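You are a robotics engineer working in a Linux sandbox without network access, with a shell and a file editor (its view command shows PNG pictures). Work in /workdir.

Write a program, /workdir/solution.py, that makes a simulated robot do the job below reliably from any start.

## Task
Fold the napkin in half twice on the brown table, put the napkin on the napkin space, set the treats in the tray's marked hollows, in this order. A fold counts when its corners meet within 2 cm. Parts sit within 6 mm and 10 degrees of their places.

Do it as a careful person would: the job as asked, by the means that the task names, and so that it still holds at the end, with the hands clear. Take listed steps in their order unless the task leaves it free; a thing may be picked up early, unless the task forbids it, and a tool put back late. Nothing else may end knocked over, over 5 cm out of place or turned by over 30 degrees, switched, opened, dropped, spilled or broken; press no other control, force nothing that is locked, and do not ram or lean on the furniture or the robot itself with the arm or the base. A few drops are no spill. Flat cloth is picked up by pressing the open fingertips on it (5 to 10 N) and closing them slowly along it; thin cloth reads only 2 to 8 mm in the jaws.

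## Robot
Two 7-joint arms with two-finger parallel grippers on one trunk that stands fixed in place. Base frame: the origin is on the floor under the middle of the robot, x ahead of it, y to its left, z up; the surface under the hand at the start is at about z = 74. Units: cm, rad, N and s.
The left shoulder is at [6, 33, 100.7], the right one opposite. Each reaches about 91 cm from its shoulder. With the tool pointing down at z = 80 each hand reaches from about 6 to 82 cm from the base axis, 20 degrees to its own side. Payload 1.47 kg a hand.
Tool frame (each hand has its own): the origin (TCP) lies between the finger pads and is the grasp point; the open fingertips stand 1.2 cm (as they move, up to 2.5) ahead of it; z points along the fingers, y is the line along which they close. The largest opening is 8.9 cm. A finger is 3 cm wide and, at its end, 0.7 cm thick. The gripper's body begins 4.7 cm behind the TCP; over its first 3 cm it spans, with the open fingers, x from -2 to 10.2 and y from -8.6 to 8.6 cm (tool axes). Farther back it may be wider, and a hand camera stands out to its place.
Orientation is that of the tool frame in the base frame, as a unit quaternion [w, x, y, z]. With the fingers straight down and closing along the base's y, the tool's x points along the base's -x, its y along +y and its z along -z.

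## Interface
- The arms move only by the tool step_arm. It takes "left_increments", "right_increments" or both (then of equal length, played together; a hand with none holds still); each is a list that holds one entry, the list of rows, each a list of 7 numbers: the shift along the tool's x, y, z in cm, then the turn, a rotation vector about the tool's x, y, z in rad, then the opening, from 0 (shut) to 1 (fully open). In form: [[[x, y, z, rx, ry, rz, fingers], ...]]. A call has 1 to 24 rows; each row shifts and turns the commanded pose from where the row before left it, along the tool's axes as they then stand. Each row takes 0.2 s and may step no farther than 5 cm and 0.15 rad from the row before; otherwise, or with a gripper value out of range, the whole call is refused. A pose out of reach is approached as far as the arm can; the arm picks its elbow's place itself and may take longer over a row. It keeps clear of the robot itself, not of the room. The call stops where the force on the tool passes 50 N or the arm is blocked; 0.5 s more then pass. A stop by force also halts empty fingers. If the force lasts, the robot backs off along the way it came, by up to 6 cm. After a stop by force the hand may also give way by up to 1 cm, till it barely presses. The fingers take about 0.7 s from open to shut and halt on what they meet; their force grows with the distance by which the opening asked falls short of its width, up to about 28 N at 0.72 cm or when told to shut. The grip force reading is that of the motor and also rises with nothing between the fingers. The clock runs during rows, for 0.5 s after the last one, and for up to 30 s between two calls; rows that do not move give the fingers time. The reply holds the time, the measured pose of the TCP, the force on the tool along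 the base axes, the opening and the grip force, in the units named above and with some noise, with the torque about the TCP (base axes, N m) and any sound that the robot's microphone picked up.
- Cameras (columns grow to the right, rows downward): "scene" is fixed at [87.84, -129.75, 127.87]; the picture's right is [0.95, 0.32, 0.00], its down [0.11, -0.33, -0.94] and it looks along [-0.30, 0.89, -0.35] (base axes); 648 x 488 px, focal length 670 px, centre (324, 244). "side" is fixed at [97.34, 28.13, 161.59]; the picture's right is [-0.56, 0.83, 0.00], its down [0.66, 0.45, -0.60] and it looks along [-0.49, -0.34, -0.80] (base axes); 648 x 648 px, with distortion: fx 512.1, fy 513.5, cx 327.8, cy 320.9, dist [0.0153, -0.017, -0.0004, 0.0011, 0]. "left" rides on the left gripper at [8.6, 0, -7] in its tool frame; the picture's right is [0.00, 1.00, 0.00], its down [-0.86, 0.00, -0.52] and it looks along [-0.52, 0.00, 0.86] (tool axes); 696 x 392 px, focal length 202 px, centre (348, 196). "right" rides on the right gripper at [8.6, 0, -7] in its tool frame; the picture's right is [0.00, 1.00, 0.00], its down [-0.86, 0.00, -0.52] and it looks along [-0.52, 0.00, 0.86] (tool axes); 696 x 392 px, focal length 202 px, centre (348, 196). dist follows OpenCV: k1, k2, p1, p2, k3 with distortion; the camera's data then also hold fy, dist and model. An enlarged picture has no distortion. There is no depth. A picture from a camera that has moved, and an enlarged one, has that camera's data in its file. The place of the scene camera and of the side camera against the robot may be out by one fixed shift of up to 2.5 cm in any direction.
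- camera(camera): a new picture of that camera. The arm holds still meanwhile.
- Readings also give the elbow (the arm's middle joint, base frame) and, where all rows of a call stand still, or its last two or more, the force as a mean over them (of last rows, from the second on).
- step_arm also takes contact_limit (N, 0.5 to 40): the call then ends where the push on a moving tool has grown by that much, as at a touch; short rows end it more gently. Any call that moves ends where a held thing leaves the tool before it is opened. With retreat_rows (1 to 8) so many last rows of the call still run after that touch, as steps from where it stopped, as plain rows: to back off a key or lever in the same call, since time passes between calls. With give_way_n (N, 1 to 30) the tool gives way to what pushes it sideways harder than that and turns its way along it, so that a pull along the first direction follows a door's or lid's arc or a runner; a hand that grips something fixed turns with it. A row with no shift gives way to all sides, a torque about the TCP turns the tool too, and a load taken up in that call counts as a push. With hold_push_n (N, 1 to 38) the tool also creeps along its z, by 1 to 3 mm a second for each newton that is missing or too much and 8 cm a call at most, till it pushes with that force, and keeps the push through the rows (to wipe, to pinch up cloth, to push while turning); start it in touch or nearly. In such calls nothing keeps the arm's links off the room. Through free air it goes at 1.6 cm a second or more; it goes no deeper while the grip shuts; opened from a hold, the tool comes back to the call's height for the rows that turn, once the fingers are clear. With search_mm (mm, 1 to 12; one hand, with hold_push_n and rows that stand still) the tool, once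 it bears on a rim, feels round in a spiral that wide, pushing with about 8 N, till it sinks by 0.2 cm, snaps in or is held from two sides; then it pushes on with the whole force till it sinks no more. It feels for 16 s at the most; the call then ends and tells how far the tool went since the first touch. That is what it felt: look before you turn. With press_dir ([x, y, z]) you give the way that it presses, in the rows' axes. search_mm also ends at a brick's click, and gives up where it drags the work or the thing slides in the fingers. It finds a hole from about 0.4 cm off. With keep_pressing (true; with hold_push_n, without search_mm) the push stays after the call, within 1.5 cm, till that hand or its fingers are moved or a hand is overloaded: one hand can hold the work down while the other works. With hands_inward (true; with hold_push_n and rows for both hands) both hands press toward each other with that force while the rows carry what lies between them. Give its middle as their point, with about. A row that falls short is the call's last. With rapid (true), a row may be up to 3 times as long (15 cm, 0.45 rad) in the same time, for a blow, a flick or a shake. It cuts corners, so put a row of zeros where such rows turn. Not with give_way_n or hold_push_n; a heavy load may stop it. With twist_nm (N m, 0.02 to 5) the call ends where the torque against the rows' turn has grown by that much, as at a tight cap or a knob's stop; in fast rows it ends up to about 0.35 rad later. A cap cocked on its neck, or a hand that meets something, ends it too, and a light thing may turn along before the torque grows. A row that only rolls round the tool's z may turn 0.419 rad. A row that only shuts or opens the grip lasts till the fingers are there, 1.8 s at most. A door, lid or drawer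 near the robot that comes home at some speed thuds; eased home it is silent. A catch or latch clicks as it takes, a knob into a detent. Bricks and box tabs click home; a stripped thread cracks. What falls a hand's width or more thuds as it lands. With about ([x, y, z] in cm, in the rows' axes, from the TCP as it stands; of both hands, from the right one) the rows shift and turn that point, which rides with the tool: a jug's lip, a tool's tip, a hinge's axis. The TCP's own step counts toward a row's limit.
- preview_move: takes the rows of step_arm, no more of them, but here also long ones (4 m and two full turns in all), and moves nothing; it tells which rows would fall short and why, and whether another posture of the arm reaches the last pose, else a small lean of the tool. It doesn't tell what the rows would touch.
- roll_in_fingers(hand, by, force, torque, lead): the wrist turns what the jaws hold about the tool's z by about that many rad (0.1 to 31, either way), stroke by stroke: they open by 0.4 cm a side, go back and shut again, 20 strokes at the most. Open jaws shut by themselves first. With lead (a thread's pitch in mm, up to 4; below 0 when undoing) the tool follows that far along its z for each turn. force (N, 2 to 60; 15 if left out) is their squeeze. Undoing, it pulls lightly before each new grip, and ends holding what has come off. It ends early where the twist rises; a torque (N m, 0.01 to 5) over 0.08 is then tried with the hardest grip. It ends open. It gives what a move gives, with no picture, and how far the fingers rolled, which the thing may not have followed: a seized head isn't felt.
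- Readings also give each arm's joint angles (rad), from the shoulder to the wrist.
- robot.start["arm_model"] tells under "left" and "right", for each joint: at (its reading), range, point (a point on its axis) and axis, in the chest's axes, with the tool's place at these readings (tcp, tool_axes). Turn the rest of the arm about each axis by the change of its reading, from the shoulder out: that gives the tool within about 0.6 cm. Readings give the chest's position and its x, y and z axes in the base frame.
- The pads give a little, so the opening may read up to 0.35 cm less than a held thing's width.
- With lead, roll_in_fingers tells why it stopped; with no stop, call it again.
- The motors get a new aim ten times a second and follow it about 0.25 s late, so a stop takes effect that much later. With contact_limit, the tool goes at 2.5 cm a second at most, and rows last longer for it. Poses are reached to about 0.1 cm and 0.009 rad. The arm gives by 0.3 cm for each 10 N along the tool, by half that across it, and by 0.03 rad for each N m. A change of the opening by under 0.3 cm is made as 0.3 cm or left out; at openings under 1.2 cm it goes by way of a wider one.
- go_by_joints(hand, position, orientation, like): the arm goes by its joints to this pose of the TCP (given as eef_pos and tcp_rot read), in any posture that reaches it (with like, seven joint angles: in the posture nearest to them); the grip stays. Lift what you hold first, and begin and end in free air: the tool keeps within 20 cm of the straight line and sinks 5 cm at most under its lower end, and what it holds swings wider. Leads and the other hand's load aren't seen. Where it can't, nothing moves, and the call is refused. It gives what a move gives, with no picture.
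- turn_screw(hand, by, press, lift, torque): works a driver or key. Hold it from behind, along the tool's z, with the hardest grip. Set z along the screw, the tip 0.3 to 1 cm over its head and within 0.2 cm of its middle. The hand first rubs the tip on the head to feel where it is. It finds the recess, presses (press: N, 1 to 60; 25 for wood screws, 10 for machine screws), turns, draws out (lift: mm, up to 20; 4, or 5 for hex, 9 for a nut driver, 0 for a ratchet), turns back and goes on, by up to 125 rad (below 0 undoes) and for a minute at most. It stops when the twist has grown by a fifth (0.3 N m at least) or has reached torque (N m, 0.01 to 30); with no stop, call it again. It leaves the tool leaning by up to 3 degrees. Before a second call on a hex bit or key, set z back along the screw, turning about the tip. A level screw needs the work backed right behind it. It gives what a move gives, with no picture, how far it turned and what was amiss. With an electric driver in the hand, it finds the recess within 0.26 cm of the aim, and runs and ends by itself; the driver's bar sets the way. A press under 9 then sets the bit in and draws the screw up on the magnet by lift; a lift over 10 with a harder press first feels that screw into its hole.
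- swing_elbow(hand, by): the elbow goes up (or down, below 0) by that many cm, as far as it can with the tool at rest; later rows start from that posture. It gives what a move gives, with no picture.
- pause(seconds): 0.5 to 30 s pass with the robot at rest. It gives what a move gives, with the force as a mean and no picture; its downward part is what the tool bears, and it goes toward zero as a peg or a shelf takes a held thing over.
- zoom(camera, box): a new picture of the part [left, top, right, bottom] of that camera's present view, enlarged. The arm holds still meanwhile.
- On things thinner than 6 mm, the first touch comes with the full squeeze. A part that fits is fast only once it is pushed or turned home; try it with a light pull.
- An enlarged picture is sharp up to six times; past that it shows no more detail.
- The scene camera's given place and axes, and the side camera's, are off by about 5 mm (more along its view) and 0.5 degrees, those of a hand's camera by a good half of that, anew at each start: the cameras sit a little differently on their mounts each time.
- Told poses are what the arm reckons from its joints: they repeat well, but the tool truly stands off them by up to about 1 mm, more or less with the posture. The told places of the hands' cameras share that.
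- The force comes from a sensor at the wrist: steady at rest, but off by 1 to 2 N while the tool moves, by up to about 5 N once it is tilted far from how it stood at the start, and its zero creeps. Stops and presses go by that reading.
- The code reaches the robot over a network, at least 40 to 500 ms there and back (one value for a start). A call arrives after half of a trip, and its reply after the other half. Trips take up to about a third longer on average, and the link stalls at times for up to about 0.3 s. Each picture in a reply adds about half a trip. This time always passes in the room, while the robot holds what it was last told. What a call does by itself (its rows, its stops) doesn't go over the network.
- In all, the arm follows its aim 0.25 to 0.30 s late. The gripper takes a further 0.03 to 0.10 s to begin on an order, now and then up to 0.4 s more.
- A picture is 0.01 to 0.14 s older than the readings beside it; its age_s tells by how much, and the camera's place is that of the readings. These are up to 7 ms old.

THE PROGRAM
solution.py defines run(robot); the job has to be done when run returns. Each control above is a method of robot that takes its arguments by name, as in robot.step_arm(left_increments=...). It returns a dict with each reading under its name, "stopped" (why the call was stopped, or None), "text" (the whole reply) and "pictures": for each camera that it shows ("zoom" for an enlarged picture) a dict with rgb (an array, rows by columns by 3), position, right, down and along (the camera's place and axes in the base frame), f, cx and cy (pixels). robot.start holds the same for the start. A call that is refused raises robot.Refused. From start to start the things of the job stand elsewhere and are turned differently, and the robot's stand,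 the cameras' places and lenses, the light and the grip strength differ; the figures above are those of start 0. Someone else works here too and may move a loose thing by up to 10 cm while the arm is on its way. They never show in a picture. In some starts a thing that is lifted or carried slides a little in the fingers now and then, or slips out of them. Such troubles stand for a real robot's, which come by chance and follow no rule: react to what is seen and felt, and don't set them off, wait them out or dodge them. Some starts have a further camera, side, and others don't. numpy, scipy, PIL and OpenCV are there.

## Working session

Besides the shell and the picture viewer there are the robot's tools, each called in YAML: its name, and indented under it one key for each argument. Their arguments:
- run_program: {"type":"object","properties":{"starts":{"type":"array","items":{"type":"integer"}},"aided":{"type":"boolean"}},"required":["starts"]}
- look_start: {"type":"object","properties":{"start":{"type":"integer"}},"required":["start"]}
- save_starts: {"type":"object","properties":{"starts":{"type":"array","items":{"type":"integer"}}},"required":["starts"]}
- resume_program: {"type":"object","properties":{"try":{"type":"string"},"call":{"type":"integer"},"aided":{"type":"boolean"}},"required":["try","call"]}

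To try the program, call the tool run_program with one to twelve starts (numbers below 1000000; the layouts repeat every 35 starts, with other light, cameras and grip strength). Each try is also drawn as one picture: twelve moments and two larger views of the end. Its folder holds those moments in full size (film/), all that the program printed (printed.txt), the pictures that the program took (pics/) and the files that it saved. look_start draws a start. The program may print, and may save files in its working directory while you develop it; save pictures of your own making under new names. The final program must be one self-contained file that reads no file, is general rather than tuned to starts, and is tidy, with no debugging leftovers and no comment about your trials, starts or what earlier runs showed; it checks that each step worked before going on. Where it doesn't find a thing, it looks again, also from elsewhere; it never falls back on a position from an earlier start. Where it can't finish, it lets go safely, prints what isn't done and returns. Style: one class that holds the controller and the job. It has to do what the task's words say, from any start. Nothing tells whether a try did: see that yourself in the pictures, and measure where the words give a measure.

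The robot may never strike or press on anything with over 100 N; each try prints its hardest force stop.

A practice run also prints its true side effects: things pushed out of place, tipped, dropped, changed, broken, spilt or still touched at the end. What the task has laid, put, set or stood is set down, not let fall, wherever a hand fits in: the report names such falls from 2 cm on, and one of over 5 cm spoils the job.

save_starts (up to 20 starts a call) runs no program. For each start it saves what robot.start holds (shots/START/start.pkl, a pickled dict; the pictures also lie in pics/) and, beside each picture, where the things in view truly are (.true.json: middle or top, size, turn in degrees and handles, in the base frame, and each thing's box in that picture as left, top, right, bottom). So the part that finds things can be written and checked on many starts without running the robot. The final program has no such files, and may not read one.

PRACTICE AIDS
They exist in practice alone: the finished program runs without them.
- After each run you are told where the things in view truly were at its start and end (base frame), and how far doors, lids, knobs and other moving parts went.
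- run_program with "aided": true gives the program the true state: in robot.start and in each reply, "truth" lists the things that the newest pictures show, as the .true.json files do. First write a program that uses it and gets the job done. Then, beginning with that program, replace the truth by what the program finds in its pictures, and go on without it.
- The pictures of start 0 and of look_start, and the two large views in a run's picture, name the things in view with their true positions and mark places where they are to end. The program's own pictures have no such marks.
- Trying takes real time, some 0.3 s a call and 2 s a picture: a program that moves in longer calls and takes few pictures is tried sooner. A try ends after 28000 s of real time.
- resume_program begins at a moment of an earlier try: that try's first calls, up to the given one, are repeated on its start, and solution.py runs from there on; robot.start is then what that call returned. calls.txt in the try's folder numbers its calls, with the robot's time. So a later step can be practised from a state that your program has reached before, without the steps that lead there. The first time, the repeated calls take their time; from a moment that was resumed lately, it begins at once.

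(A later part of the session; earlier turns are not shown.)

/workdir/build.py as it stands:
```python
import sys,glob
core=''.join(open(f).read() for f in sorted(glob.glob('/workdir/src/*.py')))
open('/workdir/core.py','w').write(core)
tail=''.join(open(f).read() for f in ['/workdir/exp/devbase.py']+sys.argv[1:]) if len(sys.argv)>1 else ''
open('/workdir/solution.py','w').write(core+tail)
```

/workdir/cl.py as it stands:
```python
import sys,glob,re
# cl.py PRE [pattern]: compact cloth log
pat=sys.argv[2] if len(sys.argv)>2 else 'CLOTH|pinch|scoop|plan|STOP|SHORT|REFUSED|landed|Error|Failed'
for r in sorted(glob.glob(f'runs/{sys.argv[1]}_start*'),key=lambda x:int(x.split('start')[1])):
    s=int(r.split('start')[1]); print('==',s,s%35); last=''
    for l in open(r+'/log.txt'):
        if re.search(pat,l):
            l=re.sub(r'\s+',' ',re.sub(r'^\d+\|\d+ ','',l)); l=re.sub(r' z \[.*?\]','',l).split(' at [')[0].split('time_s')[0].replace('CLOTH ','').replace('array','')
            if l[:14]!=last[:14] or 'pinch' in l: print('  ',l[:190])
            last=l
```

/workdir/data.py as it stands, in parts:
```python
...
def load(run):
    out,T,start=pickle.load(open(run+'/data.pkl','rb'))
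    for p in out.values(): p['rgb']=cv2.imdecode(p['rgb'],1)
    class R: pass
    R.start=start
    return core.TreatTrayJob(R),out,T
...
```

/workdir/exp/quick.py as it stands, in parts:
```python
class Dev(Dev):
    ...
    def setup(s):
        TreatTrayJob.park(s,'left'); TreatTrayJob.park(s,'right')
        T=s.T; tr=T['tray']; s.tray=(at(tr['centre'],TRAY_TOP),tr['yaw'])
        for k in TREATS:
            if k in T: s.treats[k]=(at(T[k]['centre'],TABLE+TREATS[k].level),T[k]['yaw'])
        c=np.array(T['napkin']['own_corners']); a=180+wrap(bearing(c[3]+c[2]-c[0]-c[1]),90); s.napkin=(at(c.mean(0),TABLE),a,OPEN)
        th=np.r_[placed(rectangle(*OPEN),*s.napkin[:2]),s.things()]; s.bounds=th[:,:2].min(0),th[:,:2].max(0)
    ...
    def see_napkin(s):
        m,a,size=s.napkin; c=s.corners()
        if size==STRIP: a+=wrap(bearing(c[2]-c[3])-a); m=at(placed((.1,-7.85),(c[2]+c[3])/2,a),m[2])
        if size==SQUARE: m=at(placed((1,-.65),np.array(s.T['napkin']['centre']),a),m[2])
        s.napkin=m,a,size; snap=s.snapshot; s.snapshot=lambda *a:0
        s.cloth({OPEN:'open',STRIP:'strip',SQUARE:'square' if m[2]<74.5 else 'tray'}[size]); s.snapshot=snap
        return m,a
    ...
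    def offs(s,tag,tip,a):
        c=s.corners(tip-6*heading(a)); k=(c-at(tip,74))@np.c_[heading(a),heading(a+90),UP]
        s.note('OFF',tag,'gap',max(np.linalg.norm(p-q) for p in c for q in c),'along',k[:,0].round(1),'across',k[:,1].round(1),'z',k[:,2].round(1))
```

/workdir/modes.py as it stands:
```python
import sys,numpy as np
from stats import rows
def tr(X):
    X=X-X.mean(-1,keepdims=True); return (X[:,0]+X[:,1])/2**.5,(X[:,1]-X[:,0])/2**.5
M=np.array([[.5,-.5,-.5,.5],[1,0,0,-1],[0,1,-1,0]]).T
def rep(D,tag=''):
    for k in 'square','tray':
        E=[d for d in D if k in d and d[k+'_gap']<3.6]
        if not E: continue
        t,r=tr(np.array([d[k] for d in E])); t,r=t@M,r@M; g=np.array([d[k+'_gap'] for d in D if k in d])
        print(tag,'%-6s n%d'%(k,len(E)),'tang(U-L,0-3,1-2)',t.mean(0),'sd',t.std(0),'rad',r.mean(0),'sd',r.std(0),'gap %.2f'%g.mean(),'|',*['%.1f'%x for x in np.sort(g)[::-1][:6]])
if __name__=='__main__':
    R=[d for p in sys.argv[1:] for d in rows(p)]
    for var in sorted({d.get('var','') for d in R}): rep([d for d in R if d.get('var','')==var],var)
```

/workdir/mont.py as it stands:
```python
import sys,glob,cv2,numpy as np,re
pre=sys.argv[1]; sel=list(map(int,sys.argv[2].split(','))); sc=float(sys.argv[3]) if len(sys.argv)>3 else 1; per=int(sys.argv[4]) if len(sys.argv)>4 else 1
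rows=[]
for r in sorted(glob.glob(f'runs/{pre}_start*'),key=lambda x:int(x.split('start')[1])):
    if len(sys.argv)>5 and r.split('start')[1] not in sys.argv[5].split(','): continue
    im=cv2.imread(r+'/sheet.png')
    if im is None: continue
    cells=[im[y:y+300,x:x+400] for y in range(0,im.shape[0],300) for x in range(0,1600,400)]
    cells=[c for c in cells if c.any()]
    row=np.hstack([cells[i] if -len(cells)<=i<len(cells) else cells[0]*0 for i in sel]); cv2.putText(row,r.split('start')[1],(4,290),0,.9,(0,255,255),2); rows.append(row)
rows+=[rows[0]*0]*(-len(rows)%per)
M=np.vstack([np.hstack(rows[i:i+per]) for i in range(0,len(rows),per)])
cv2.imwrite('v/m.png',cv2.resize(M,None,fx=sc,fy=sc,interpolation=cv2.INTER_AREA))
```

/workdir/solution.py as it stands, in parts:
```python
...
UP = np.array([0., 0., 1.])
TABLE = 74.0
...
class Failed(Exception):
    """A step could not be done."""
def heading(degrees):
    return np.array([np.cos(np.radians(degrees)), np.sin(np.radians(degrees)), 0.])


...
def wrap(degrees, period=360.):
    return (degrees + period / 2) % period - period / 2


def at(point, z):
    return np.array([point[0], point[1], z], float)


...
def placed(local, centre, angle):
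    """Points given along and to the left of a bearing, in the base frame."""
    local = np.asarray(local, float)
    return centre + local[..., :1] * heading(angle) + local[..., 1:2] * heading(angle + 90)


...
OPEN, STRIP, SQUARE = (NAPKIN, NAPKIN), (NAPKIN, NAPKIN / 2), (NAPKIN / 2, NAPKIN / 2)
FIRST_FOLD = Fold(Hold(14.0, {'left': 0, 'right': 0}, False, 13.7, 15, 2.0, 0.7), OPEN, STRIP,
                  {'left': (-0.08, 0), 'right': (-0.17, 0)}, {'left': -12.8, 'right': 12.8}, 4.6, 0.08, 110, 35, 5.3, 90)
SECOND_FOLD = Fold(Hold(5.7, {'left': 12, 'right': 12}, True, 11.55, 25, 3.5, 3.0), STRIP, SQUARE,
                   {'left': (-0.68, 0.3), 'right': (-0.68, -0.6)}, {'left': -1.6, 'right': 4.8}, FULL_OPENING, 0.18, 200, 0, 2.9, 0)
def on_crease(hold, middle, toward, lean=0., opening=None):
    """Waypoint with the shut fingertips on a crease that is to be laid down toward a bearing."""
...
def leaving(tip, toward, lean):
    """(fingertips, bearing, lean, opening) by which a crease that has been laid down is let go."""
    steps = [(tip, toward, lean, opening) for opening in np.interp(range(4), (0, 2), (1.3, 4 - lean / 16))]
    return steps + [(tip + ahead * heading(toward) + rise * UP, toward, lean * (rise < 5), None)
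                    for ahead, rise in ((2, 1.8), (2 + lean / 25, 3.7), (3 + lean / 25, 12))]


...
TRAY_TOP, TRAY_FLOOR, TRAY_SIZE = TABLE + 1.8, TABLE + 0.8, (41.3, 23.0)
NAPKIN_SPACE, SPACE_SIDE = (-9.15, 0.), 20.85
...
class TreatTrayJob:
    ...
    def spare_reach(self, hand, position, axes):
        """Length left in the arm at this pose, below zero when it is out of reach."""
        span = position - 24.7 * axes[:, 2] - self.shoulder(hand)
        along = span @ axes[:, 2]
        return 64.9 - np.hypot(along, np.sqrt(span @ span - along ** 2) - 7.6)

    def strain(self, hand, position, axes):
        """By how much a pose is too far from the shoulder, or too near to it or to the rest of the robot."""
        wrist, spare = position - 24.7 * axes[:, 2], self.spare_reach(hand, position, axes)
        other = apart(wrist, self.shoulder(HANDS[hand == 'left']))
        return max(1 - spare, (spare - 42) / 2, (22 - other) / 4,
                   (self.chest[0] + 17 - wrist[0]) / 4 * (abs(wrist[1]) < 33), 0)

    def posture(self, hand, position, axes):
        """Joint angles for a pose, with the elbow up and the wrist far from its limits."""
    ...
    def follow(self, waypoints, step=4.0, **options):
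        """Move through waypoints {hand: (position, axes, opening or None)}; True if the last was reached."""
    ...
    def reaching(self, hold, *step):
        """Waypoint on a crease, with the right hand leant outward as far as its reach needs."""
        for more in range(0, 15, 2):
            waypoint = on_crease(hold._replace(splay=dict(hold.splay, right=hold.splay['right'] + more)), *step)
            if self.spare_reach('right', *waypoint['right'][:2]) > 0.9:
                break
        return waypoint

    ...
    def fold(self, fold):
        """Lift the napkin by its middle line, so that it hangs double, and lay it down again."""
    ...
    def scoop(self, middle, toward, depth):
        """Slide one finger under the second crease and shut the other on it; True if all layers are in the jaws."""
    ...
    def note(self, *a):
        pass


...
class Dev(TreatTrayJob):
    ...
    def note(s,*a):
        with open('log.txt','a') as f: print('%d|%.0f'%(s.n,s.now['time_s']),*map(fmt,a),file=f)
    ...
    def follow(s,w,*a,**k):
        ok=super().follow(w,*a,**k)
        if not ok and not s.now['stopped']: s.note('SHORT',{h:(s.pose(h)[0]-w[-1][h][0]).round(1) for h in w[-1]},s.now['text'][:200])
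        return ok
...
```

run_program:
  starts: [490,494,497,499,507,509,525,529,532,534,542,544]
  aided: true

```text
start 490: the program ran to its end; ended at 129 s after 47 calls; force stops 0; side effects: none; picture: runs/041_start490/film.png
truly, at the start (base frame, cm): napkin middle [50.6, 17.4, 74.2], its own corners [[34.8, 33.2, 74.0], [34.2, 2.1, 74.0], [66.2, 1.1, 74.1], [66.8, 33.1, 74.0]], 100% lying open; brown table top [66.0, -5.0, 74.0], turned -90.0 degrees; napkin space top [47.1, -22.0, 74.8], turned -94.0 degrees; wooden treat tray middle [46.5, -31.1, 74.9], turned -94.0 degrees; small milk bottle middle [65.7, -58.3, 79.2], turned 145.0 degrees; mince pie middle [78.3, -30.0, 75.4], turned -69.0 degrees; small orange middle [68.8, -30.3, 76.2], turned 134.0 degrees; small apple middle [78.0, -13.7, 76.4], turned -91.0 degrees; carrot middle [64.8, -11.9, 75.1], turned 25.0 degrees
truly, at the end (base frame, cm): napkin middle [47.3, -22.0, 75.3], its own corners [[54.9, -14.6, 74.8], [54.9, -16.3, 74.9], [55.4, -16.1, 74.8], [54.6, -15.3, 74.9]], 22% lying open; brown table top [66.0, -5.0, 74.0], turned -90.0 degrees; napkin space top [47.1, -22.0, 74.8], turned -94.0 degrees; wooden treat tray middle [46.5, -31.1, 74.9], turned -94.0 degrees; small milk bottle middle [65.7, -58.3, 79.2], turned 145.0 degrees; mince pie middle [78.3, -30.0, 75.4], turned -69.0 degrees; small orange middle [68.8, -30.3, 76.2], turned 134.0 degrees; small apple middle [78.0, -13.7, 76.4], turned -91.0 degrees; carrot middle [64.8, -11.9, 75.1], turned 25.0 degrees
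0 strip 0.5 square 0.8 tray 1.7

start 494: the program ran to its end; ended at 107 s after 46 calls; force stops 0; side effects: none; picture: runs/041_start494/film.png
truly, at the start (base frame, cm): napkin middle [47.6, 19.6, 74.2], its own corners [[37.3, 39.5, 74.0], [27.4, 10.0, 74.0], [57.5, -0.6, 74.1], [67.8, 29.7, 74.0]], 100% lying open; brown table top [61.0, -5.0, 74.0], turned -90.0 degrees; napkin space top [41.6, -18.1, 74.8], turned -90.0 degrees; wooden treat tray middle [41.6, -27.2, 74.9], turned -90.0 degrees; small milk bottle middle [67.2, -25.6, 79.2], turned 177.0 degrees; mince pie middle [73.5, -44.5, 75.4], turned 123.0 degrees; small orange middle [60.3, -48.5, 76.2], turned 57.0 degrees; small apple middle [58.7, -37.7, 76.4], turned -168.0 degrees; carrot middle [69.2, -11.0, 75.1], turned 17.0 degrees; white greeting card middle [87.0, -51.0, 79.3], turned -106.0 degrees
truly, at the end (base frame, cm): napkin middle [41.7, -18.5, 75.4], its own corners [[47.7, -10.7, 74.9], [48.2, -11.1, 74.8], [48.1, -10.8, 74.8], [47.5, -11.0, 74.9]], 19% lying open; brown table top [61.0, -5.0, 74.0], turned -90.0 degrees; napkin space top [41.6, -18.1, 74.8], turned -90.0 degrees; wooden treat tray middle [41.6, -27.2, 74.9], turned -90.0 degrees; small milk bottle middle [67.2, -25.6, 79.2], turned 177.0 degrees; mince pie middle [73.5, -44.5, 75.4], turned 123.0 degrees; small orange middle [60.3, -48.5, 76.2], turned 57.0 degrees; small apple middle [58.7, -37.7, 76.4], turned -168.0 degrees; carrot middle [69.2, -11.0, 75.1], turned 17.0 degrees
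0 strip 0.6 square 0.8 tray 0.7

start 497: the program ran to its end; ended at 110 s after 46 calls; force stops 0; side effects: none; picture: runs/041_start497/film.png
truly, at the start (base frame, cm): napkin middle [56.4, 20.9, 74.2], its own corners [[35.8, 29.6, 74.0], [47.0, 0.6, 74.0], [77.0, 11.8, 74.1], [65.4, 41.6, 74.0]], 100% lying open; brown table top [66.0, -5.0, 74.0], turned -90.0 degrees; napkin space top [44.4, -21.4, 74.8], turned -87.0 degrees; wooden treat tray middle [44.8, -30.5, 74.9], turned -87.0 degrees; small milk bottle middle [65.6, -55.0, 79.2], turned 137.0 degrees; mince pie middle [64.4, -28.0, 75.4], turned -146.0 degrees; small orange middle [66.2, -45.2, 76.2], turned 88.0 degrees; small apple middle [81.1, -13.1, 76.4], turned 45.0 degrees; carrot middle [69.7, -16.3, 75.1], turned -17.0 degrees
truly, at the end (base frame, cm): napkin middle [44.5, -21.3, 75.2], its own corners [[51.1, -13.4, 74.9], [51.2, -13.4, 74.9], [51.0, -13.7, 74.8], [50.5, -13.8, 75.0]], 21% lying open; brown table top [66.0, -5.0, 74.0], turned -90.0 degrees; napkin space top [44.4, -21.4, 74.8], turned -87.0 degrees; wooden treat tray middle [44.8, -30.5, 74.9], turned -87.0 degrees; small milk bottle middle [65.6, -55.0, 79.2], turned 137.0 degrees; mince pie middle [64.4, -28.0, 75.4], turned -146.0 degrees; small orange middle [66.2, -45.2, 76.2], turned 88.0 degrees; small apple middle [81.1, -13.1, 76.4], turned 45.0 degrees; carrot middle [69.7, -16.3, 75.1], turned -17.0 degrees
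0 strip 0.6 square 0.7 tray 0.8

start 499: the program ran to its end; ended at 107 s after 47 calls; force stops 0; side effects: none; picture: runs/041_start499/film.png
truly, at the start (base frame, cm): napkin middle [44.9, 19.4, 74.2], its own corners [[28.7, 34.8, 74.0], [29.0, 3.7, 74.0], [60.9, 3.6, 74.1], [60.6, 35.5, 74.0]], 100% lying open; brown table top [61.0, -5.0, 74.0], turned -90.0 degrees; napkin space top [40.6, -24.9, 74.8], turned -90.0 degrees; wooden treat tray middle [40.6, -34.0, 74.9], turned -90.0 degrees; small milk bottle middle [58.3, -16.3, 79.2], turned -78.0 degrees; mince pie middle [67.8, -21.0, 75.4], turned -178.0 degrees; small orange middle [61.1, -39.9, 76.2], turned 114.0 degrees; small apple middle [58.9, -31.1, 76.4], turned -89.0 degrees; carrot middle [68.6, -6.7, 75.1], turned 22.0 degrees
truly, at the end (base frame, cm): napkin middle [40.8, -24.8, 75.2], its own corners [[47.5, -17.1, 74.9], [47.4, -17.4, 74.8], [46.9, -17.0, 74.8], [47.4, -17.6, 74.9]], 21% lying open; brown table top [61.0, -5.0, 74.0], turned -90.0 degrees; napkin space top [40.6, -24.9, 74.8], turned -90.0 degrees; wooden treat tray middle [40.6, -34.0, 74.9], turned -90.0 degrees; small milk bottle middle [58.3, -16.3, 79.2], turned -78.0 degrees; mince pie middle [67.8, -21.0, 75.4], turned -178.0 degrees; small orange middle [61.1, -39.9, 76.2], turned 114.0 degrees; small apple middle [58.9, -31.1, 76.4], turned -89.0 degrees; carrot middle [68.6, -6.7, 75.1], turned 22.0 degrees
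0 strip 0.4 square 0.5 tray 0.8

start 507: the program ran to its end; ended at 118 s after 47 calls; force stops 0; side effects: none; picture: runs/041_start507/film.png
truly, at the start (base frame, cm): napkin middle [51.4, 19.6, 74.2], its own corners [[35.4, 35.3, 74.0], [35.2, 4.2, 74.0], [67.2, 3.5, 74.1], [67.4, 35.5, 74.0]], 100% lying open; brown table top [61.0, -5.0, 74.0], turned -90.0 degrees; napkin space top [44.2, -21.9, 74.8], turned -89.0 degrees; wooden treat tray middle [44.4, -31.1, 74.9], turned -89.0 degrees; small milk bottle middle [69.4, -26.7, 79.2], turned -13.0 degrees; mince pie middle [74.9, -14.7, 75.4], turned 24.0 degrees; small orange middle [72.7, -51.7, 76.2], turned -154.0 degrees; small apple middle [76.5, -5.8, 76.4], turned 55.0 degrees; carrot middle [62.2, -12.5, 75.1], turned 17.0 degrees
truly, at the end (base frame, cm): napkin middle [44.2, -22.7, 75.1], its own corners [[51.9, -15.1, 74.8], [51.0, -15.8, 74.9], [49.8, -15.0, 74.8], [51.6, -15.4, 74.9]], 22% lying open; brown table top [61.0, -5.0, 74.0], turned -90.0 degrees; napkin space top [44.2, -21.9, 74.8], turned -89.0 degrees; wooden treat tray middle [44.4, -31.1, 74.9], turned -89.0 degrees; small milk bottle middle [69.4, -26.7, 79.2], turned -13.0 degrees; mince pie middle [74.9, -14.7, 75.4], turned 24.0 degrees; small orange middle [72.7, -51.7, 76.2], turned -154.0 degrees; small apple middle [76.5, -5.8, 76.4], turned 55.0 degrees; carrot middle [62.2, -12.5, 75.1], turned 17.0 degrees
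0 strip 0.4 square 2.0 tray 2.1

start 509: the program ran to its end; ended at 117 s after 47 calls; force stops 0; side effects: none; picture: runs/041_start509/film.png
truly, at the start (base frame, cm): napkin middle [50.7, 19.2, 74.2], its own corners [[36.7, 36.6, 74.0], [32.8, 5.7, 74.0], [64.5, 1.4, 74.1], [68.5, 33.1, 74.0]], 100% lying open; brown table top [66.0, -5.0, 74.0], turned -90.0 degrees; napkin space top [44.4, -23.8, 74.8], turned -89.0 degrees; wooden treat tray middle [44.5, -33.0, 74.9], turned -89.0 degrees; small milk bottle middle [76.9, -34.1, 79.2], turned 73.0 degrees; mince pie middle [61.7, -24.0, 75.4], turned 23.0 degrees; small orange middle [65.6, -55.6, 76.2], turned -86.0 degrees; small apple middle [75.4, -19.9, 76.4], turned 20.0 degrees; carrot middle [68.3, -8.2, 75.1], turned 3.0 degrees; blue greeting card middle [92.0, 7.0, 79.3], turned -81.0 degrees; green greeting card middle [92.0, 23.0, 79.3], turned -96.0 degrees
truly, at the end (base frame, cm): napkin middle [44.6, -23.6, 75.2], its own corners [[51.9, -16.0, 74.9], [51.9, -16.4, 74.8], [51.9, -15.9, 74.8], [50.8, -16.5, 74.9]], 23% lying open; brown table top [66.0, -5.0, 74.0], turned -90.0 degrees; napkin space top [44.4, -23.8, 74.8], turned -89.0 degrees; wooden treat tray middle [44.5, -33.0, 74.9], turned -89.0 degrees; small milk bottle middle [76.9, -34.1, 79.2], turned 73.0 degrees; mince pie middle [61.7, -24.0, 75.4], turned 23.0 degrees; small orange middle [65.6, -55.6, 76.2], turned -86.0 degrees; small apple middle [75.4, -19.9, 76.4], turned 20.0 degrees; carrot middle [68.3, -8.2, 75.1], turned 3.0 degrees
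0 strip 0.5 square 0.8 tray 1.3

start 525: the program ran to its end; ended at 129 s after 48 calls; force stops 0; side effects: none; picture: runs/041_start525/film.png
truly, at the start (base frame, cm): napkin middle [50.6, 17.4, 74.2], its own corners [[34.8, 33.2, 74.0], [34.2, 2.1, 74.0], [66.2, 1.1, 74.1], [66.8, 33.1, 74.0]], 100% lying open; brown table top [66.0, -5.0, 74.0], turned -90.0 degrees; napkin space top [47.1, -22.0, 74.8], turned -94.0 degrees; wooden treat tray middle [46.5, -31.1, 74.9], turned -94.0 degrees; small milk bottle middle [65.7, -58.3, 79.2], turned 145.0 degrees; mince pie middle [78.3, -30.0, 75.4], turned -69.0 degrees; small orange middle [68.8, -30.3, 76.2], turned 134.0 degrees; small apple middle [78.0, -13.7, 76.4], turned -91.0 degrees; carrot middle [64.8, -11.9, 75.1], turned 25.0 degrees
truly, at the end (base frame, cm): napkin middle [46.9, -22.4, 75.2], its own corners [[54.0, -14.8, 74.9], [53.7, -15.0, 74.8], [54.6, -15.7, 74.8], [54.1, -16.0, 75.0]], 21% lying open; brown table top [66.0, -5.0, 74.0], turned -90.0 degrees; napkin space top [47.1, -22.0, 74.8], turned -94.0 degrees; wooden treat tray middle [46.5, -31.1, 74.9], turned -94.0 degrees; small milk bottle middle [65.7, -58.3, 79.2], turned 145.0 degrees; mince pie middle [78.3, -30.0, 75.4], turned -69.0 degrees; small orange middle [68.8, -30.3, 76.2], turned 134.0 degrees; small apple middle [78.0, -13.7, 76.4], turned -91.0 degrees; carrot middle [64.8, -11.9, 75.1], turned 25.0 degrees
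1 strip 0.7 square 1.7 tray 1.2

start 529: the program ran to its end; ended at 107 s after 47 calls; force stops 0; side effects: none; picture: runs/041_start529/film.png
truly, at the start (base frame, cm): napkin middle [47.6, 19.6, 74.2], its own corners [[37.4, 39.5, 74.0], [27.4, 10.0, 74.0], [57.5, -0.6, 74.1], [67.8, 29.7, 74.0]], 100% lying open; brown table top [61.0, -5.0, 74.0], turned -90.0 degrees; napkin space top [41.6, -18.1, 74.8], turned -90.0 degrees; wooden treat tray middle [41.6, -27.2, 74.9], turned -90.0 degrees; small milk bottle middle [67.2, -25.6, 79.2], turned 177.0 degrees; mince pie middle [73.5, -44.6, 75.4], turned 123.0 degrees; small orange middle [60.3, -48.5, 76.2], turned 57.0 degrees; small apple middle [58.7, -37.7, 76.4], turned -168.0 degrees; carrot middle [69.2, -11.1, 75.1], turned 17.0 degrees
truly, at the end (base frame, cm): napkin middle [41.8, -18.8, 75.2], its own corners [[49.4, -11.3, 74.8], [48.9, -12.0, 74.8], [48.3, -11.3, 74.8], [49.7, -12.3, 74.9]], 23% lying open; brown table top [61.0, -5.0, 74.0], turned -90.0 degrees; napkin space top [41.6, -18.1, 74.8], turned -90.0 degrees; wooden treat tray middle [41.6, -27.2, 74.9], turned -90.0 degrees; small milk bottle middle [67.2, -25.6, 79.2], turned 177.0 degrees; mince pie middle [73.5, -44.6, 75.4], turned 123.0 degrees; small orange middle [60.3, -48.5, 76.2], turned 57.0 degrees; small apple middle [58.7, -37.7, 76.4], turned -168.0 degrees; carrot middle [69.2, -11.1, 75.1], turned 17.0 degrees
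1 strip 0.5 square 1.2 tray 1.7

start 532: the program ran to its end; ended at 99 s after 47 calls; force stops 0; side effects: none; picture: runs/041_start532/film.png
truly, at the start (base frame, cm): napkin middle [56.4, 20.9, 74.2], its own corners [[35.8, 29.6, 74.0], [47.0, 0.6, 74.0], [77.0, 11.8, 74.1], [65.4, 41.6, 74.0]], 100% lying open; brown table top [66.0, -5.0, 74.0], turned -90.0 degrees; napkin space top [44.4, -21.4, 74.8], turned -87.0 degrees; wooden treat tray middle [44.8, -30.5, 74.9], turned -87.0 degrees; small milk bottle middle [65.6, -55.0, 79.2], turned 137.0 degrees; mince pie middle [64.4, -28.0, 75.4], turned -146.0 degrees; small orange middle [66.1, -45.3, 76.2], turned 88.0 degrees; small apple middle [81.1, -13.1, 76.4], turned 45.0 degrees; carrot middle [69.7, -16.3, 75.1], turned -17.0 degrees
truly, at the end (base frame, cm): napkin middle [44.4, -22.0, 75.2], its own corners [[51.1, -14.2, 74.9], [51.6, -15.0, 74.9], [50.8, -13.9, 74.8], [49.4, -14.3, 75.1]], 22% lying open; brown table top [66.0, -5.0, 74.0], turned -90.0 degrees; napkin space top [44.4, -21.4, 74.8], turned -87.0 degrees; wooden treat tray middle [44.8, -30.5, 74.9], turned -87.0 degrees; small milk bottle middle [65.6, -55.0, 79.2], turned 137.0 degrees; mince pie middle [64.4, -28.0, 75.4], turned -146.0 degrees; small orange middle [66.1, -45.3, 76.2], turned 88.0 degrees; small apple middle [81.1, -13.1, 76.4], turned 45.0 degrees; carrot middle [69.7, -16.3, 75.1], turned -17.0 degrees
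1 strip 0.5 square 1.0 tray 2.3

start 534: the program ran to its end; ended at 111 s after 46 calls; force stops 0; side effects: none; picture: runs/041_start534/film.png
truly, at the start (base frame, cm): napkin middle [44.9, 19.4, 74.2], its own corners [[28.6, 34.8, 74.0], [29.0, 3.7, 74.0], [60.9, 3.6, 74.1], [60.6, 35.6, 74.0]], 100% lying open; brown table top [61.0, -5.0, 74.0], turned -90.0 degrees; napkin space top [40.6, -24.9, 74.8], turned -90.0 degrees; wooden treat tray middle [40.7, -34.0, 74.9], turned -90.0 degrees; small milk bottle middle [58.3, -16.3, 79.2], turned -78.0 degrees; mince pie middle [67.8, -21.0, 75.4], turned -178.0 degrees; small orange middle [61.1, -39.9, 76.2], turned 114.0 degrees; small apple middle [58.9, -31.1, 76.4], turned -89.0 degrees; carrot middle [68.6, -6.7, 75.1], turned 22.0 degrees
truly, at the end (base frame, cm): napkin middle [41.4, -25.0, 75.2], its own corners [[48.8, -17.8, 75.2], [49.0, -18.1, 75.2], [48.2, -18.0, 75.3], [48.4, -18.1, 75.5]], 21% lying open; brown table top [61.0, -5.0, 74.0], turned -90.0 degrees; napkin space top [40.6, -24.9, 74.8], turned -90.0 degrees; wooden treat tray middle [40.7, -34.0, 74.9], turned -90.0 degrees; small milk bottle middle [58.3, -16.3, 79.2], turned -78.0 degrees; mince pie middle [67.8, -21.0, 75.4], turned -178.0 degrees; small orange middle [61.1, -39.9, 76.2], turned 114.0 degrees; small apple middle [58.9, -31.1, 76.4], turned -89.0 degrees; carrot middle [68.6, -6.7, 75.1], turned 22.0 degrees
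1 strip 0.3 square 0.7 tray 0.8

start 542: the program ran to its end; ended at 125 s after 46 calls; force stops 0; side effects: none; picture: runs/041_start542/film.png
truly, at the start (base frame, cm): napkin middle [51.4, 19.6, 74.2], its own corners [[35.4, 35.3, 74.0], [35.2, 4.2, 74.0], [67.2, 3.5, 74.1], [67.4, 35.5, 74.0]], 100% lying open; brown table top [61.0, -5.0, 74.0], turned -90.0 degrees; napkin space top [44.2, -21.9, 74.8], turned -89.0 degrees; wooden treat tray middle [44.4, -31.1, 74.9], turned -89.0 degrees; small milk bottle middle [69.4, -26.7, 79.2], turned -13.0 degrees; mince pie middle [74.9, -14.7, 75.4], turned 24.0 degrees; small orange middle [72.7, -51.7, 76.2], turned -154.0 degrees; small apple middle [76.5, -5.8, 76.4], turned 55.0 degrees; carrot middle [62.2, -12.5, 75.1], turned 17.0 degrees
truly, at the end (base frame, cm): napkin middle [44.3, -22.2, 75.2], its own corners [[51.2, -14.3, 74.8], [51.6, -15.3, 74.9], [51.5, -15.2, 74.8], [51.0, -14.8, 74.9]], 22% lying open; brown table top [61.0, -5.0, 74.0], turned -90.0 degrees; napkin space top [44.2, -21.9, 74.8], turned -89.0 degrees; wooden treat tray middle [44.4, -31.1, 74.9], turned -89.0 degrees; small milk bottle middle [69.4, -26.7, 79.2], turned -13.0 degrees; mince pie middle [74.9, -14.7, 75.4], turned 24.0 degrees; small orange middle [72.7, -51.7, 76.2], turned -154.0 degrees; small apple middle [76.5, -5.8, 76.4], turned 55.0 degrees; carrot middle [62.2, -12.5, 75.1], turned 17.0 degrees
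1 strip 0.4 square 0.5 tray 1.1

start 544: the program ran to its end; ended at 107 s after 48 calls; force stops 0; side effects: none; picture: runs/041_start544/film.png
truly, at the start (base frame, cm): napkin middle [50.7, 19.2, 74.2], its own corners [[36.7, 36.6, 74.0], [32.8, 5.7, 74.0], [64.5, 1.4, 74.1], [68.4, 33.1, 74.0]], 100% lying open; brown table top [66.0, -5.0, 74.0], turned -90.0 degrees; napkin space top [44.4, -23.8, 74.8], turned -89.0 degrees; wooden treat tray middle [44.5, -32.9, 74.9], turned -89.0 degrees; small milk bottle middle [76.9, -34.1, 79.2], turned 73.0 degrees; mince pie middle [61.7, -23.9, 75.4], turned 23.0 degrees; small orange middle [65.7, -55.6, 76.2], turned -86.0 degrees; small apple middle [75.5, -19.9, 76.4], turned 20.0 degrees; carrot middle [68.3, -8.1, 75.1], turned 3.0 degrees
truly, at the end (base frame, cm): napkin middle [44.6, -24.4, 75.3], its own corners [[52.3, -17.1, 74.9], [51.9, -17.4, 74.9], [51.8, -17.2, 74.8], [51.7, -18.1, 75.2]], 22% lying open; brown table top [66.0, -5.0, 74.0], turned -90.0 degrees; napkin space top [44.4, -23.8, 74.8], turned -89.0 degrees; wooden treat tray middle [44.5, -32.9, 74.9], turned -89.0 degrees; small milk bottle middle [76.9, -34.1, 79.2], turned 73.0 degrees; mince pie middle [61.7, -23.9, 75.4], turned 23.0 degrees; small orange middle [65.7, -55.6, 76.2], turned -86.0 degrees; small apple middle [75.5, -19.9, 76.4], turned 20.0 degrees; carrot middle [68.3, -8.1, 75.1], turned 3.0 degrees
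1 strip 0.6 square 1.7 tray 1.2
```

```bash
cd /workdir; python modes.py 041; python cl.py 041 'CLOTH|landed|scoop|OFF|SHORT|STOP' | grep -v strip | cut -c1-170 | head -60; python mont.py 041 -6,-5,-4,-3,-2,-1 0.66 1 490,494,497,525,529,532
```

```text
0 square n6 tang(U-L,0-3,1-2) [-0.06 -0.24  0.22] sd [ 0.41  0.15  0.39] rad [ 0.11  0.52 -0.08] sd [ 0.55  0.13  0.17] gap 0.93 | 2.0 0.8 0.8 0.8 0.8 0.5
0 tray   n6 tang(U-L,0-3,1-2) [-0.16  0.01  0.42] sd [ 0.63  0.27  0.51] rad [ 0.12  0.62 -0.05] sd [ 0.53  0.26  0.35] gap 1.23 | 2.1 1.7 1.3 0.8 0.8 0.7
1 square n6 tang(U-L,0-3,1-2) [ 0.06 -0.60 -0.14] sd [ 0.43  0.48  0.56] rad [ 0.06  0.60 -0.16] sd [ 0.34  0.30  0.13] gap 1.15 | 1.7 1.7 1.2 1.1 0.7 0.5
1 tray   n6 tang(U-L,0-3,1-2) [-0.12 -0.19  0.33] sd [ 0.59  0.73  0.80] rad [ 0.00  0.75 -0.05] sd [ 0.35  0.31  0.24] gap 1.38 | 2.3 1.7 1.2 1.2 1.1 0.8
== 490 0
   SHORT {'left': ([-0. , 0.1, -0.5]), 'right': ([-0. , -0.1, -0.7])} 
   square gap 0.76 along [-8.6 -7.8 -8.1 -8. ] across [8.1 8.1 8.2 8. ] top 75.80 open 0.23 ctr [-1. 0.6 0.4]
   scoop 0.24 
   OFF d0 gap 1.30 along [-12.1 -10.8 -11. -11.3] across [8.1 8. 8.4 7.9] 
   OFF d9 gap 1.71 along [-12.3 -10.6 -10.8 -11.5] across [7.2 7.4 7.9 7. ] 
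   OFF d13 gap 1.86 along [-12.6 -11. -11. -11.8] across [6.7 6.9 7.5 6.5] 
   OFF d19 gap 1.71 along [-13.1 -11.4 -11.6 -12.5] across [7. 7.2 7.7 6.7] 
   tray gap 1.70 along [-8.9 -7.2 -7.5 -8.2] across [7.7 7.8 8.3 7.5] top 76.80 open 0.22 ctr [-1. 0.7 0.3]
   landed [0.02 0.16] 
== 494 4
   square gap 0.79 along [-8.6 -8.5 -8.5 -8.2] across [7.5 7.8 7.9 7.2] top 76.70 open 0.22 ctr [-1. 0.7 0.5]
   scoop 0.19 
   OFF d0 gap 0.77 along [-12. -11.6 -11.9 -11.3] across [6.7 7. 7.1 6.6] 
   OFF d5 gap 0.79 along [-11.7 -11.4 -11.6 -11.2] across [6.3 6.8 6.9 6.2] 
   OFF d9 gap 1.22 along [-12.2 -11.8 -11.8 -11.9] across [6. 6.5 6.6 5.9] 
   OFF d15 gap 0.95 along [-12.4 -12. -12.4 -12.3] across [5.7 6.3 6.2 5.4] 
   tray gap 0.71 along [-8.8 -8.4 -8.7 -8.5] across [6.6 7.1 7. 6.4] top 78.60 open 0.19 ctr [-1. 0.6 0.4]
   landed [0.45 0.1 ] 
== 497 7
   square gap 0.75 along [-8.6 -8.5 -8.3 -8.2] across [7.5 7.8 8. 7.3] top 75.90 open 0.23 ctr [-1. 0.6 0.5]
   scoop 0.19 
   OFF d0 gap 0.83 along [-12.7 -12.6 -12.4 -12.2] across [7.1 7.4 7.5 6.7] 
   OFF d8 gap 0.93 along [-12.2 -12.2 -11.9 -11.7] across [6.9 7.2 7.3 6.5] 
   OFF d12 gap 1.21 along [-12.3 -12.3 -11.9 -12. ] across [6.5 6.7 6.7 6.2] 
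   OFF d18 gap 0.81 along [-12.9 -12.9 -12.7 -12.5] across [6.6 6.8 6.6 6.1] 
   tray gap 0.81 along [-8.5 -8.5 -8.2 -8.2] across [7.7 7.8 7.5 7. ] top 77.10 open 0.21 ctr [-1. 0.7 0.2]
   landed [-0.05 0.18] 
== 499 9
   SHORT {'left': ([-0.1, 0.1, -0.5]), 'right': ([-0.1, -0.1, -0.6])} 
   square gap 0.54 along [-8.6 -8.1 -8.5 -8.1] across [7.8 7.9 7.6 7.8] top 75.80 open 0.23 ctr [-1. 0.6 0.4]
   scoop 0.29 
   OFF d0 gap 1.08 along [-12.9 -12.6 -12.8 -11.9] across [6.9 6.8 6.9 7. ] 
   OFF d9 gap 0.73 along [-12.2 -11.9 -12.1 -11.5] across [7. 7.1 6.8 7.1] 
   OFF d13 gap 1.28 along [-12.3 -11.9 -12. -11.6] across [6.8 6.8 6.6 6.8] 
   OFF d19 gap 0.79 along [-13. -12.7 -13.1 -12.5] across [6.7 6.6 6.1 6.6] 
   tray gap 0.79 along [-8.7 -8.4 -8.8 -8.2] across [7.4 7.2 6.7 7.2] top 76.70 open 0.21 ctr [-1. 0.6 0.2]
   landed [-0.05 0.2 ] 
== 507 17
   SHORT {'left': ([-0.1, 0.1, -0.4]), 'right': ([-0.1, -0.1, -0.6])} 
   square gap 1.97 along [-8.6 -7.7 -8.2 -7.9] across [8.7 7.6 6.8 8.6] top 76.40 open 0.23 ctr [-1. 0.7 0.6]
   scoop 0.25 
   OFF d0 gap 2.14 along [-12. -11.3 -12.1 -11.7] across [7.7 6.7 5.5 7.4] 
   OFF d8 gap 2.20 along [-11.2 -10.5 -11.5 -10.8] across [7.9 6.9 5.7 7.5] 
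   OFF d12 gap 2.11 along [-11.2 -10.3 -11.3 -10.9] across [8. 7.1 5.9 7.7] 
   OFF d18 gap 2.12 along [-12. -11.2 -12.2 -11.8] across [7.5 6.6 5.4 7.2] 
   tray gap 2.10 along [-8.5 -7.8 -8.6 -8.2] across [8.5 7.6 6.4 8.2] top 76.10 open 0.22 ctr [-1. 0.6 0.1]
   landed [ 0.75 -0.05] 
== 509 19
   SHORT {'left': ([-0.2, 0. , -0.5]), 'right': ([-0.1, -0. , -0.6])} 
   square gap 0.77 along [-8.7 -8.1 -8.4 -8.1] across [7.9 7.8 7.9 7.4] top 76.60 open 0.23 ctr [-1. 0.7 0.4]
   scoop 0.20 
   OFF d0 gap 1.50 along [-12.8 -12.2 -12.9 -11.8] across [8.1 8. 8.1 7. ] 
   OFF d9 gap 1.50 along [-12.2 -11.7 -12.3 -11.5] across [7.7 7.7 7.8 6.5] 
   OFF d13 gap 1.64 along [-12.4 -11.9 -12.1 -11.6] across [7.3 7.4 7.4 6.4] 
   OFF d19 gap 1.46 along [-12.9 -12.5 -13. -12.2] across [7.5 7.5 7.5 6.3] 
   tray gap 1.26 along [-8.5 -8.1 -8.6 -8. ] across [8.1 8.1 8.1 7. ] top 78.10 open 0.23 ctr [-1. 0.6 0.2]
   landed [-0.25 0.26] 
== 525 0
   SHORT {'left': ([-0.1, -0. , -0.7]), 'right': ([-0. , -0.1, -0.4])} 
```

View /workdir/v/m.png

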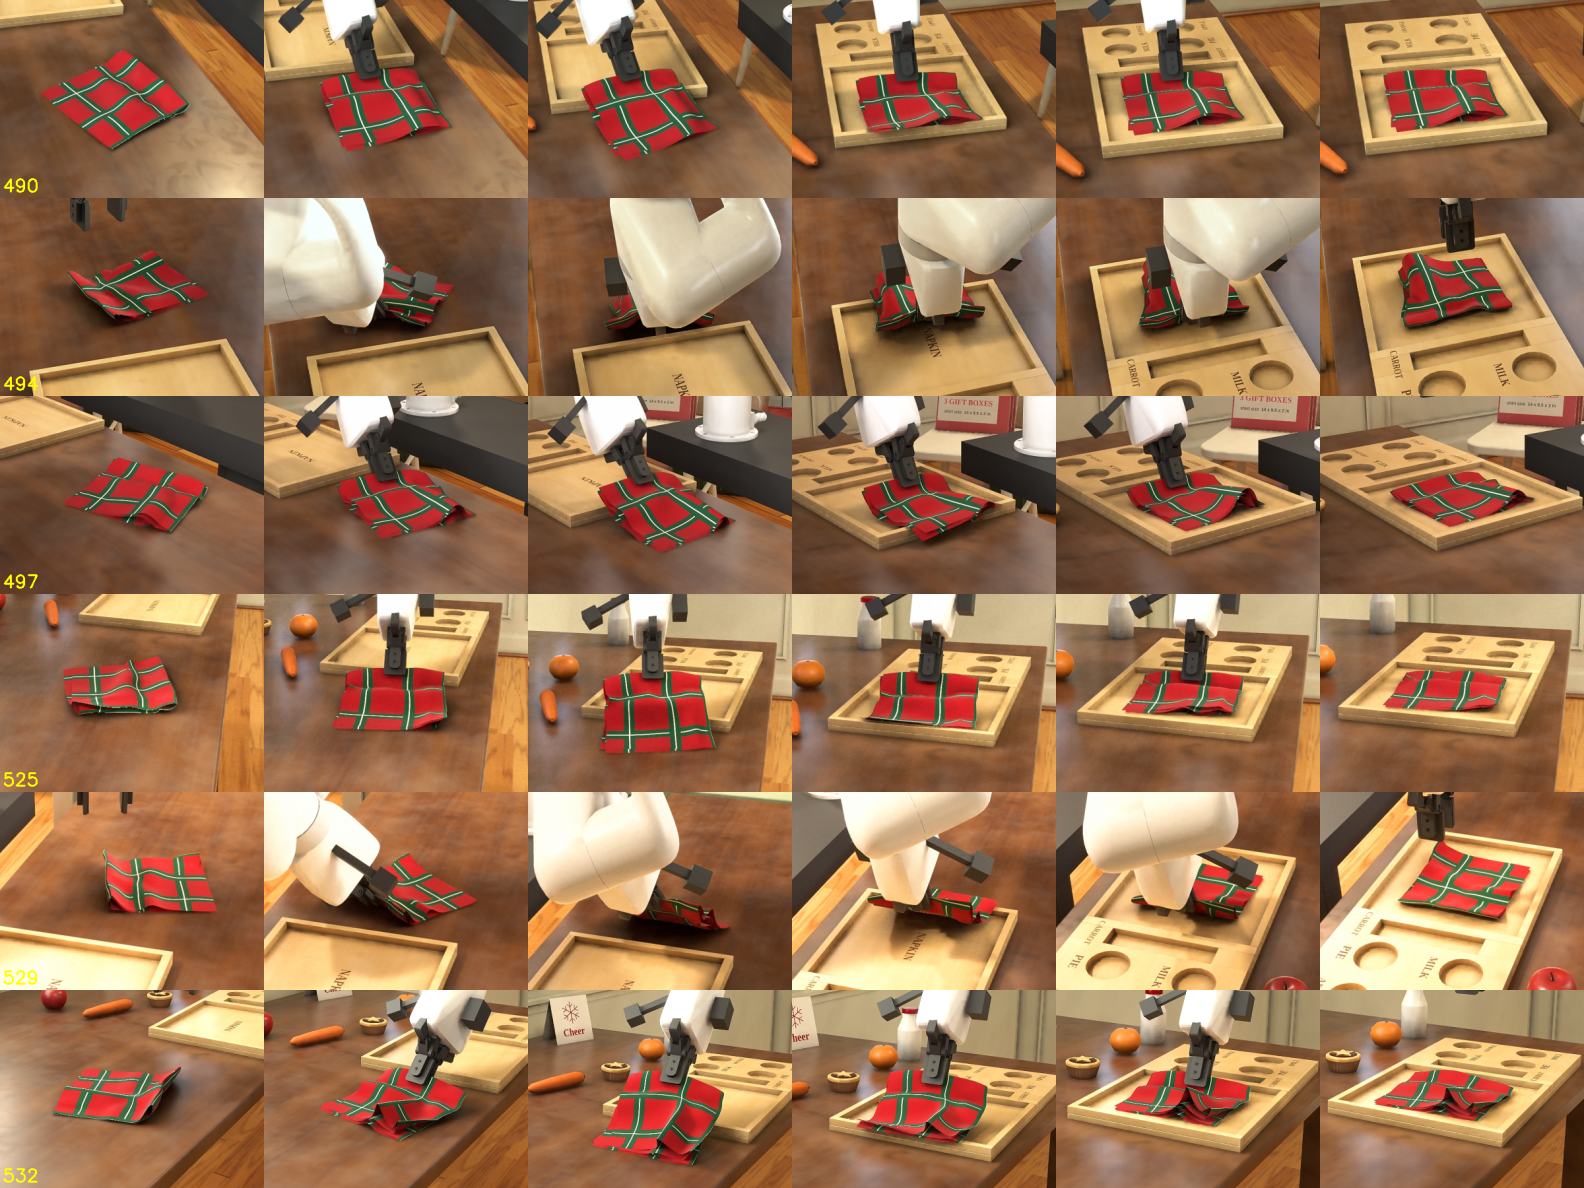

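```bash
cd /workdir
cat > exp/lean.py <<'E'
CARRYING=CARRYING._replace(back_to_back=True)
def ferrying(start,toward,end,direction,lean):
    f=heading(direction); start=at(start,TABLE); base=at(end,TABLE)
    up=[(start+b*heading(toward)+z*UP,toward,np.interp(z,(1.5,5),(40,lean))) for b,z in ((.3,1.5),(.3,4),(-.5,7),(-2,10),(-4,12.5),(-4.5,15))]
    a,b=up[-1][0],base-22*f+15*UP
    over=[(a+t*(b-a),toward+t*(direction-toward),lean) for t in np.linspace(0,1,7)[1:]]
    down=[(base-d*f+z*UP,direction,np.interp(d,(5,13),(28,lean))) for d,z in ((20.5,13),(18.5,11),(16,8.7),(13,6.5),(10,5),(7,4),(4,3.1),(2,2.6),(0,2.3))]
    return up,over,down[:4],down[4:]+[(end+1.17*UP,direction,28)]
class Dev(Dev):
    side=0
    def park(s,h):
        if s.napkin[2]==SQUARE: TreatTrayJob.park(s,h)
    def move_napkin(self):
        for attempt in range(3):
            middle,toward=self.napkin[:2] if attempt==0 else self.see_napkin()
            middle=placed((0,self.side),middle,toward)
            if self.scoop(middle,toward,3.2+.4*attempt): break
        else: raise Failed('no scoop')
        space=at(placed(NAPKIN_SPACE,*self.tray),TRAY_FLOOR); d=270+wrap(self.tray[1]-270,180); g=placed((4.8,0),middle,toward)
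        self.offs('scoop',g,toward)
        for n,part in enumerate(ferrying(g,toward,placed((5.1,self.side-.65),space,d),d,self.lean)):
            self.follow([self.reaching(CARRYING,*st) for st in part],step=2.2)
            self.offs('p%d'%n,*part[-1][:2])
        self.follow([self.reaching(CARRYING, *step) for step in leaving(*part[-1])])
        self.napkin=at(space,TRAY_FLOOR+.2),d,SQUARE
        self.see_napkin()
        self.note('landed',(np.array(self.T['napkin']['centre'])-space)@np.c_[heading(d),heading(d+90)])
@guarded
def run(j):
    k=j.start_no//35%2; j.lean=(42,65)[k]; j.side=.7
    j.note('VAR',k); j.setup(); j.fold(FIRST_FOLD); j.fold(SECOND_FOLD); j.move_napkin(); print(k,*j.gaps)
E
python build.py exp/quick.py exp/lean.py && python - <<'E'
import numpy as np,pickle
import solution as S
from solution import *
class R: start=pickle.load(open('shots/0/start.pkl','rb'))
j=TreatTrayJob(R)
for L in 42,65:
  st=sum(ferrying(np.array([38,11,74.]),200,np.array([44,-27,74.8]),266,L),[])
  for s in st[::2]:
    p,a,_=on_crease(CARRYING,*s)['right']; print(s[0],'%.0f %.0f'%s[1:],'%.1f %.1f'%(j.strain('right',p,a),j.spare_reach('right',p,a)),p-24.7*a[:,2],j.posture('right',p,a))
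E
```

```text
[37.72 10.9  75.5 ] 200 40 0.0 30.1 [21.29  4.92 96.34] [-0.75 -1.22  1.99  2.22  1.7   0.34  1.33]
[38.47 11.17 81.  ] 200 42 0.0 30.6 [ 21.37   4.95 101.21] [-0.71 -1.11  1.89  2.27  1.52  0.31  1.4 ]
[41.76 12.37 86.5 ] 200 42 0.0 28.1 [ 24.66   6.14 106.71] [-0.77 -1.02  1.79  2.21  1.3   0.36  1.46]
[42.78  9.61 89.  ] 211 42 0.0 31.3 [ 27.18   0.23 109.21] [-0.76 -0.81  1.73  2.3   1.51  0.31  0.93]
[43.88  3.74 89.  ] 233 42 0.0 35.5 [ 32.93 -10.79 109.21] [ 0.46  0.02  0.45  2.39  1.63  0.   -0.08]
[44.98 -2.12 89.  ] 255 42 0.0 34.5 [ 40.27 -19.7  109.21] [ 0.29 -0.07  0.24  2.46  1.26  0.53 -0.26]
[45.43 -6.55 87.  ] 266 42 0.0 32.9 [ 44.16 -24.71 107.21] [ 0.17 -0.01  0.17  2.42  1.13  0.75 -0.46]
[ 45.12 -11.04  82.7 ] 266 42 0.0 34.4 [ 43.85 -29.19 102.91] [ 0.09  0.06  0.15  2.47  1.17  0.75 -0.65]
[ 44.7  -17.02  79.  ] 266 37 -0.0 34.9 [ 43.56 -33.26 100.79] [ 0.01  0.11  0.12  2.5   1.08  0.71 -0.71]
[ 44.28 -23.01  77.1 ] 266 28 -0.0 35.0 [ 43.39 -35.75 101.12] [-0.03  0.1   0.08  2.53  0.87  0.64 -0.63]
[ 44.  -27.   76.3] 266 28 -0.0 34.8 [ 43.11 -39.74 100.32] [-0.1   0.12  0.04  2.53  0.84  0.67 -0.71]
[37.72 10.9  75.5 ] 200 40 0.0 30.1 [21.29  4.92 96.34] [-0.75 -1.22  1.99  2.22  1.7   0.34  1.33]
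[38.47 11.17 81.  ] 200 65 0.4 32.9 [15.3   2.74 92.5 ] [ 1.07  0.8   0.35  2.22  1.05 -1.26  1.29]
[41.76 12.37 86.5 ] 200 65 0.0 31.6 [18.59  3.94 98.  ] [ 1.02  0.65  0.35  2.19  1.1  -1.14  1.14]
[42.78  9.61 89.  ] 211 65 0.0 35.3 [ 21.65  -3.09 100.5 ] [ 0.73  0.47  0.48  2.47  0.76 -1.07  1.21]
[43.88  3.74 89.  ] 233 65 0.0 39.1 [ 29.05 -15.94 100.5 ] [ 0.32 -0.02  0.4   2.53  2.76  0.52 -1.32]
[44.98 -2.12 89.  ] 255 65 0.0 38.2 [ 38.6  -25.93 100.5 ] [ 0.18 -0.    0.18  2.55  1.83  0.87 -0.93]
[45.43 -6.55 87.  ] 266 65 0.0 34.6 [ 43.71 -31.14  98.5 ] [ 0.02  0.14  0.13  2.45  1.49  1.08 -0.95]
[ 45.12 -11.04  82.7 ] 266 65 -0.0 34.4 [ 43.4  -35.63  94.2 ] [-0.1   0.25  0.12  2.45  1.43  1.12 -1.07]
[ 44.7  -17.02  79.  ] 266 51 -0.0 34.6 [ 43.22 -38.15  96.07] [-0.11  0.21  0.09  2.47  1.25  0.94 -0.99]
[ 44.28 -23.01  77.1 ] 266 28 -0.0 35.0 [ 43.39 -35.75 101.12] [-0.03  0.1   0.08  2.53  0.87  0.64 -0.63]
[ 44.  -27.   76.3] 266 28 -0.0 34.8 [ 43.11 -39.74 100.32] [-0.1   0.12  0.04  2.53  0.84  0.67 -0.71]
```

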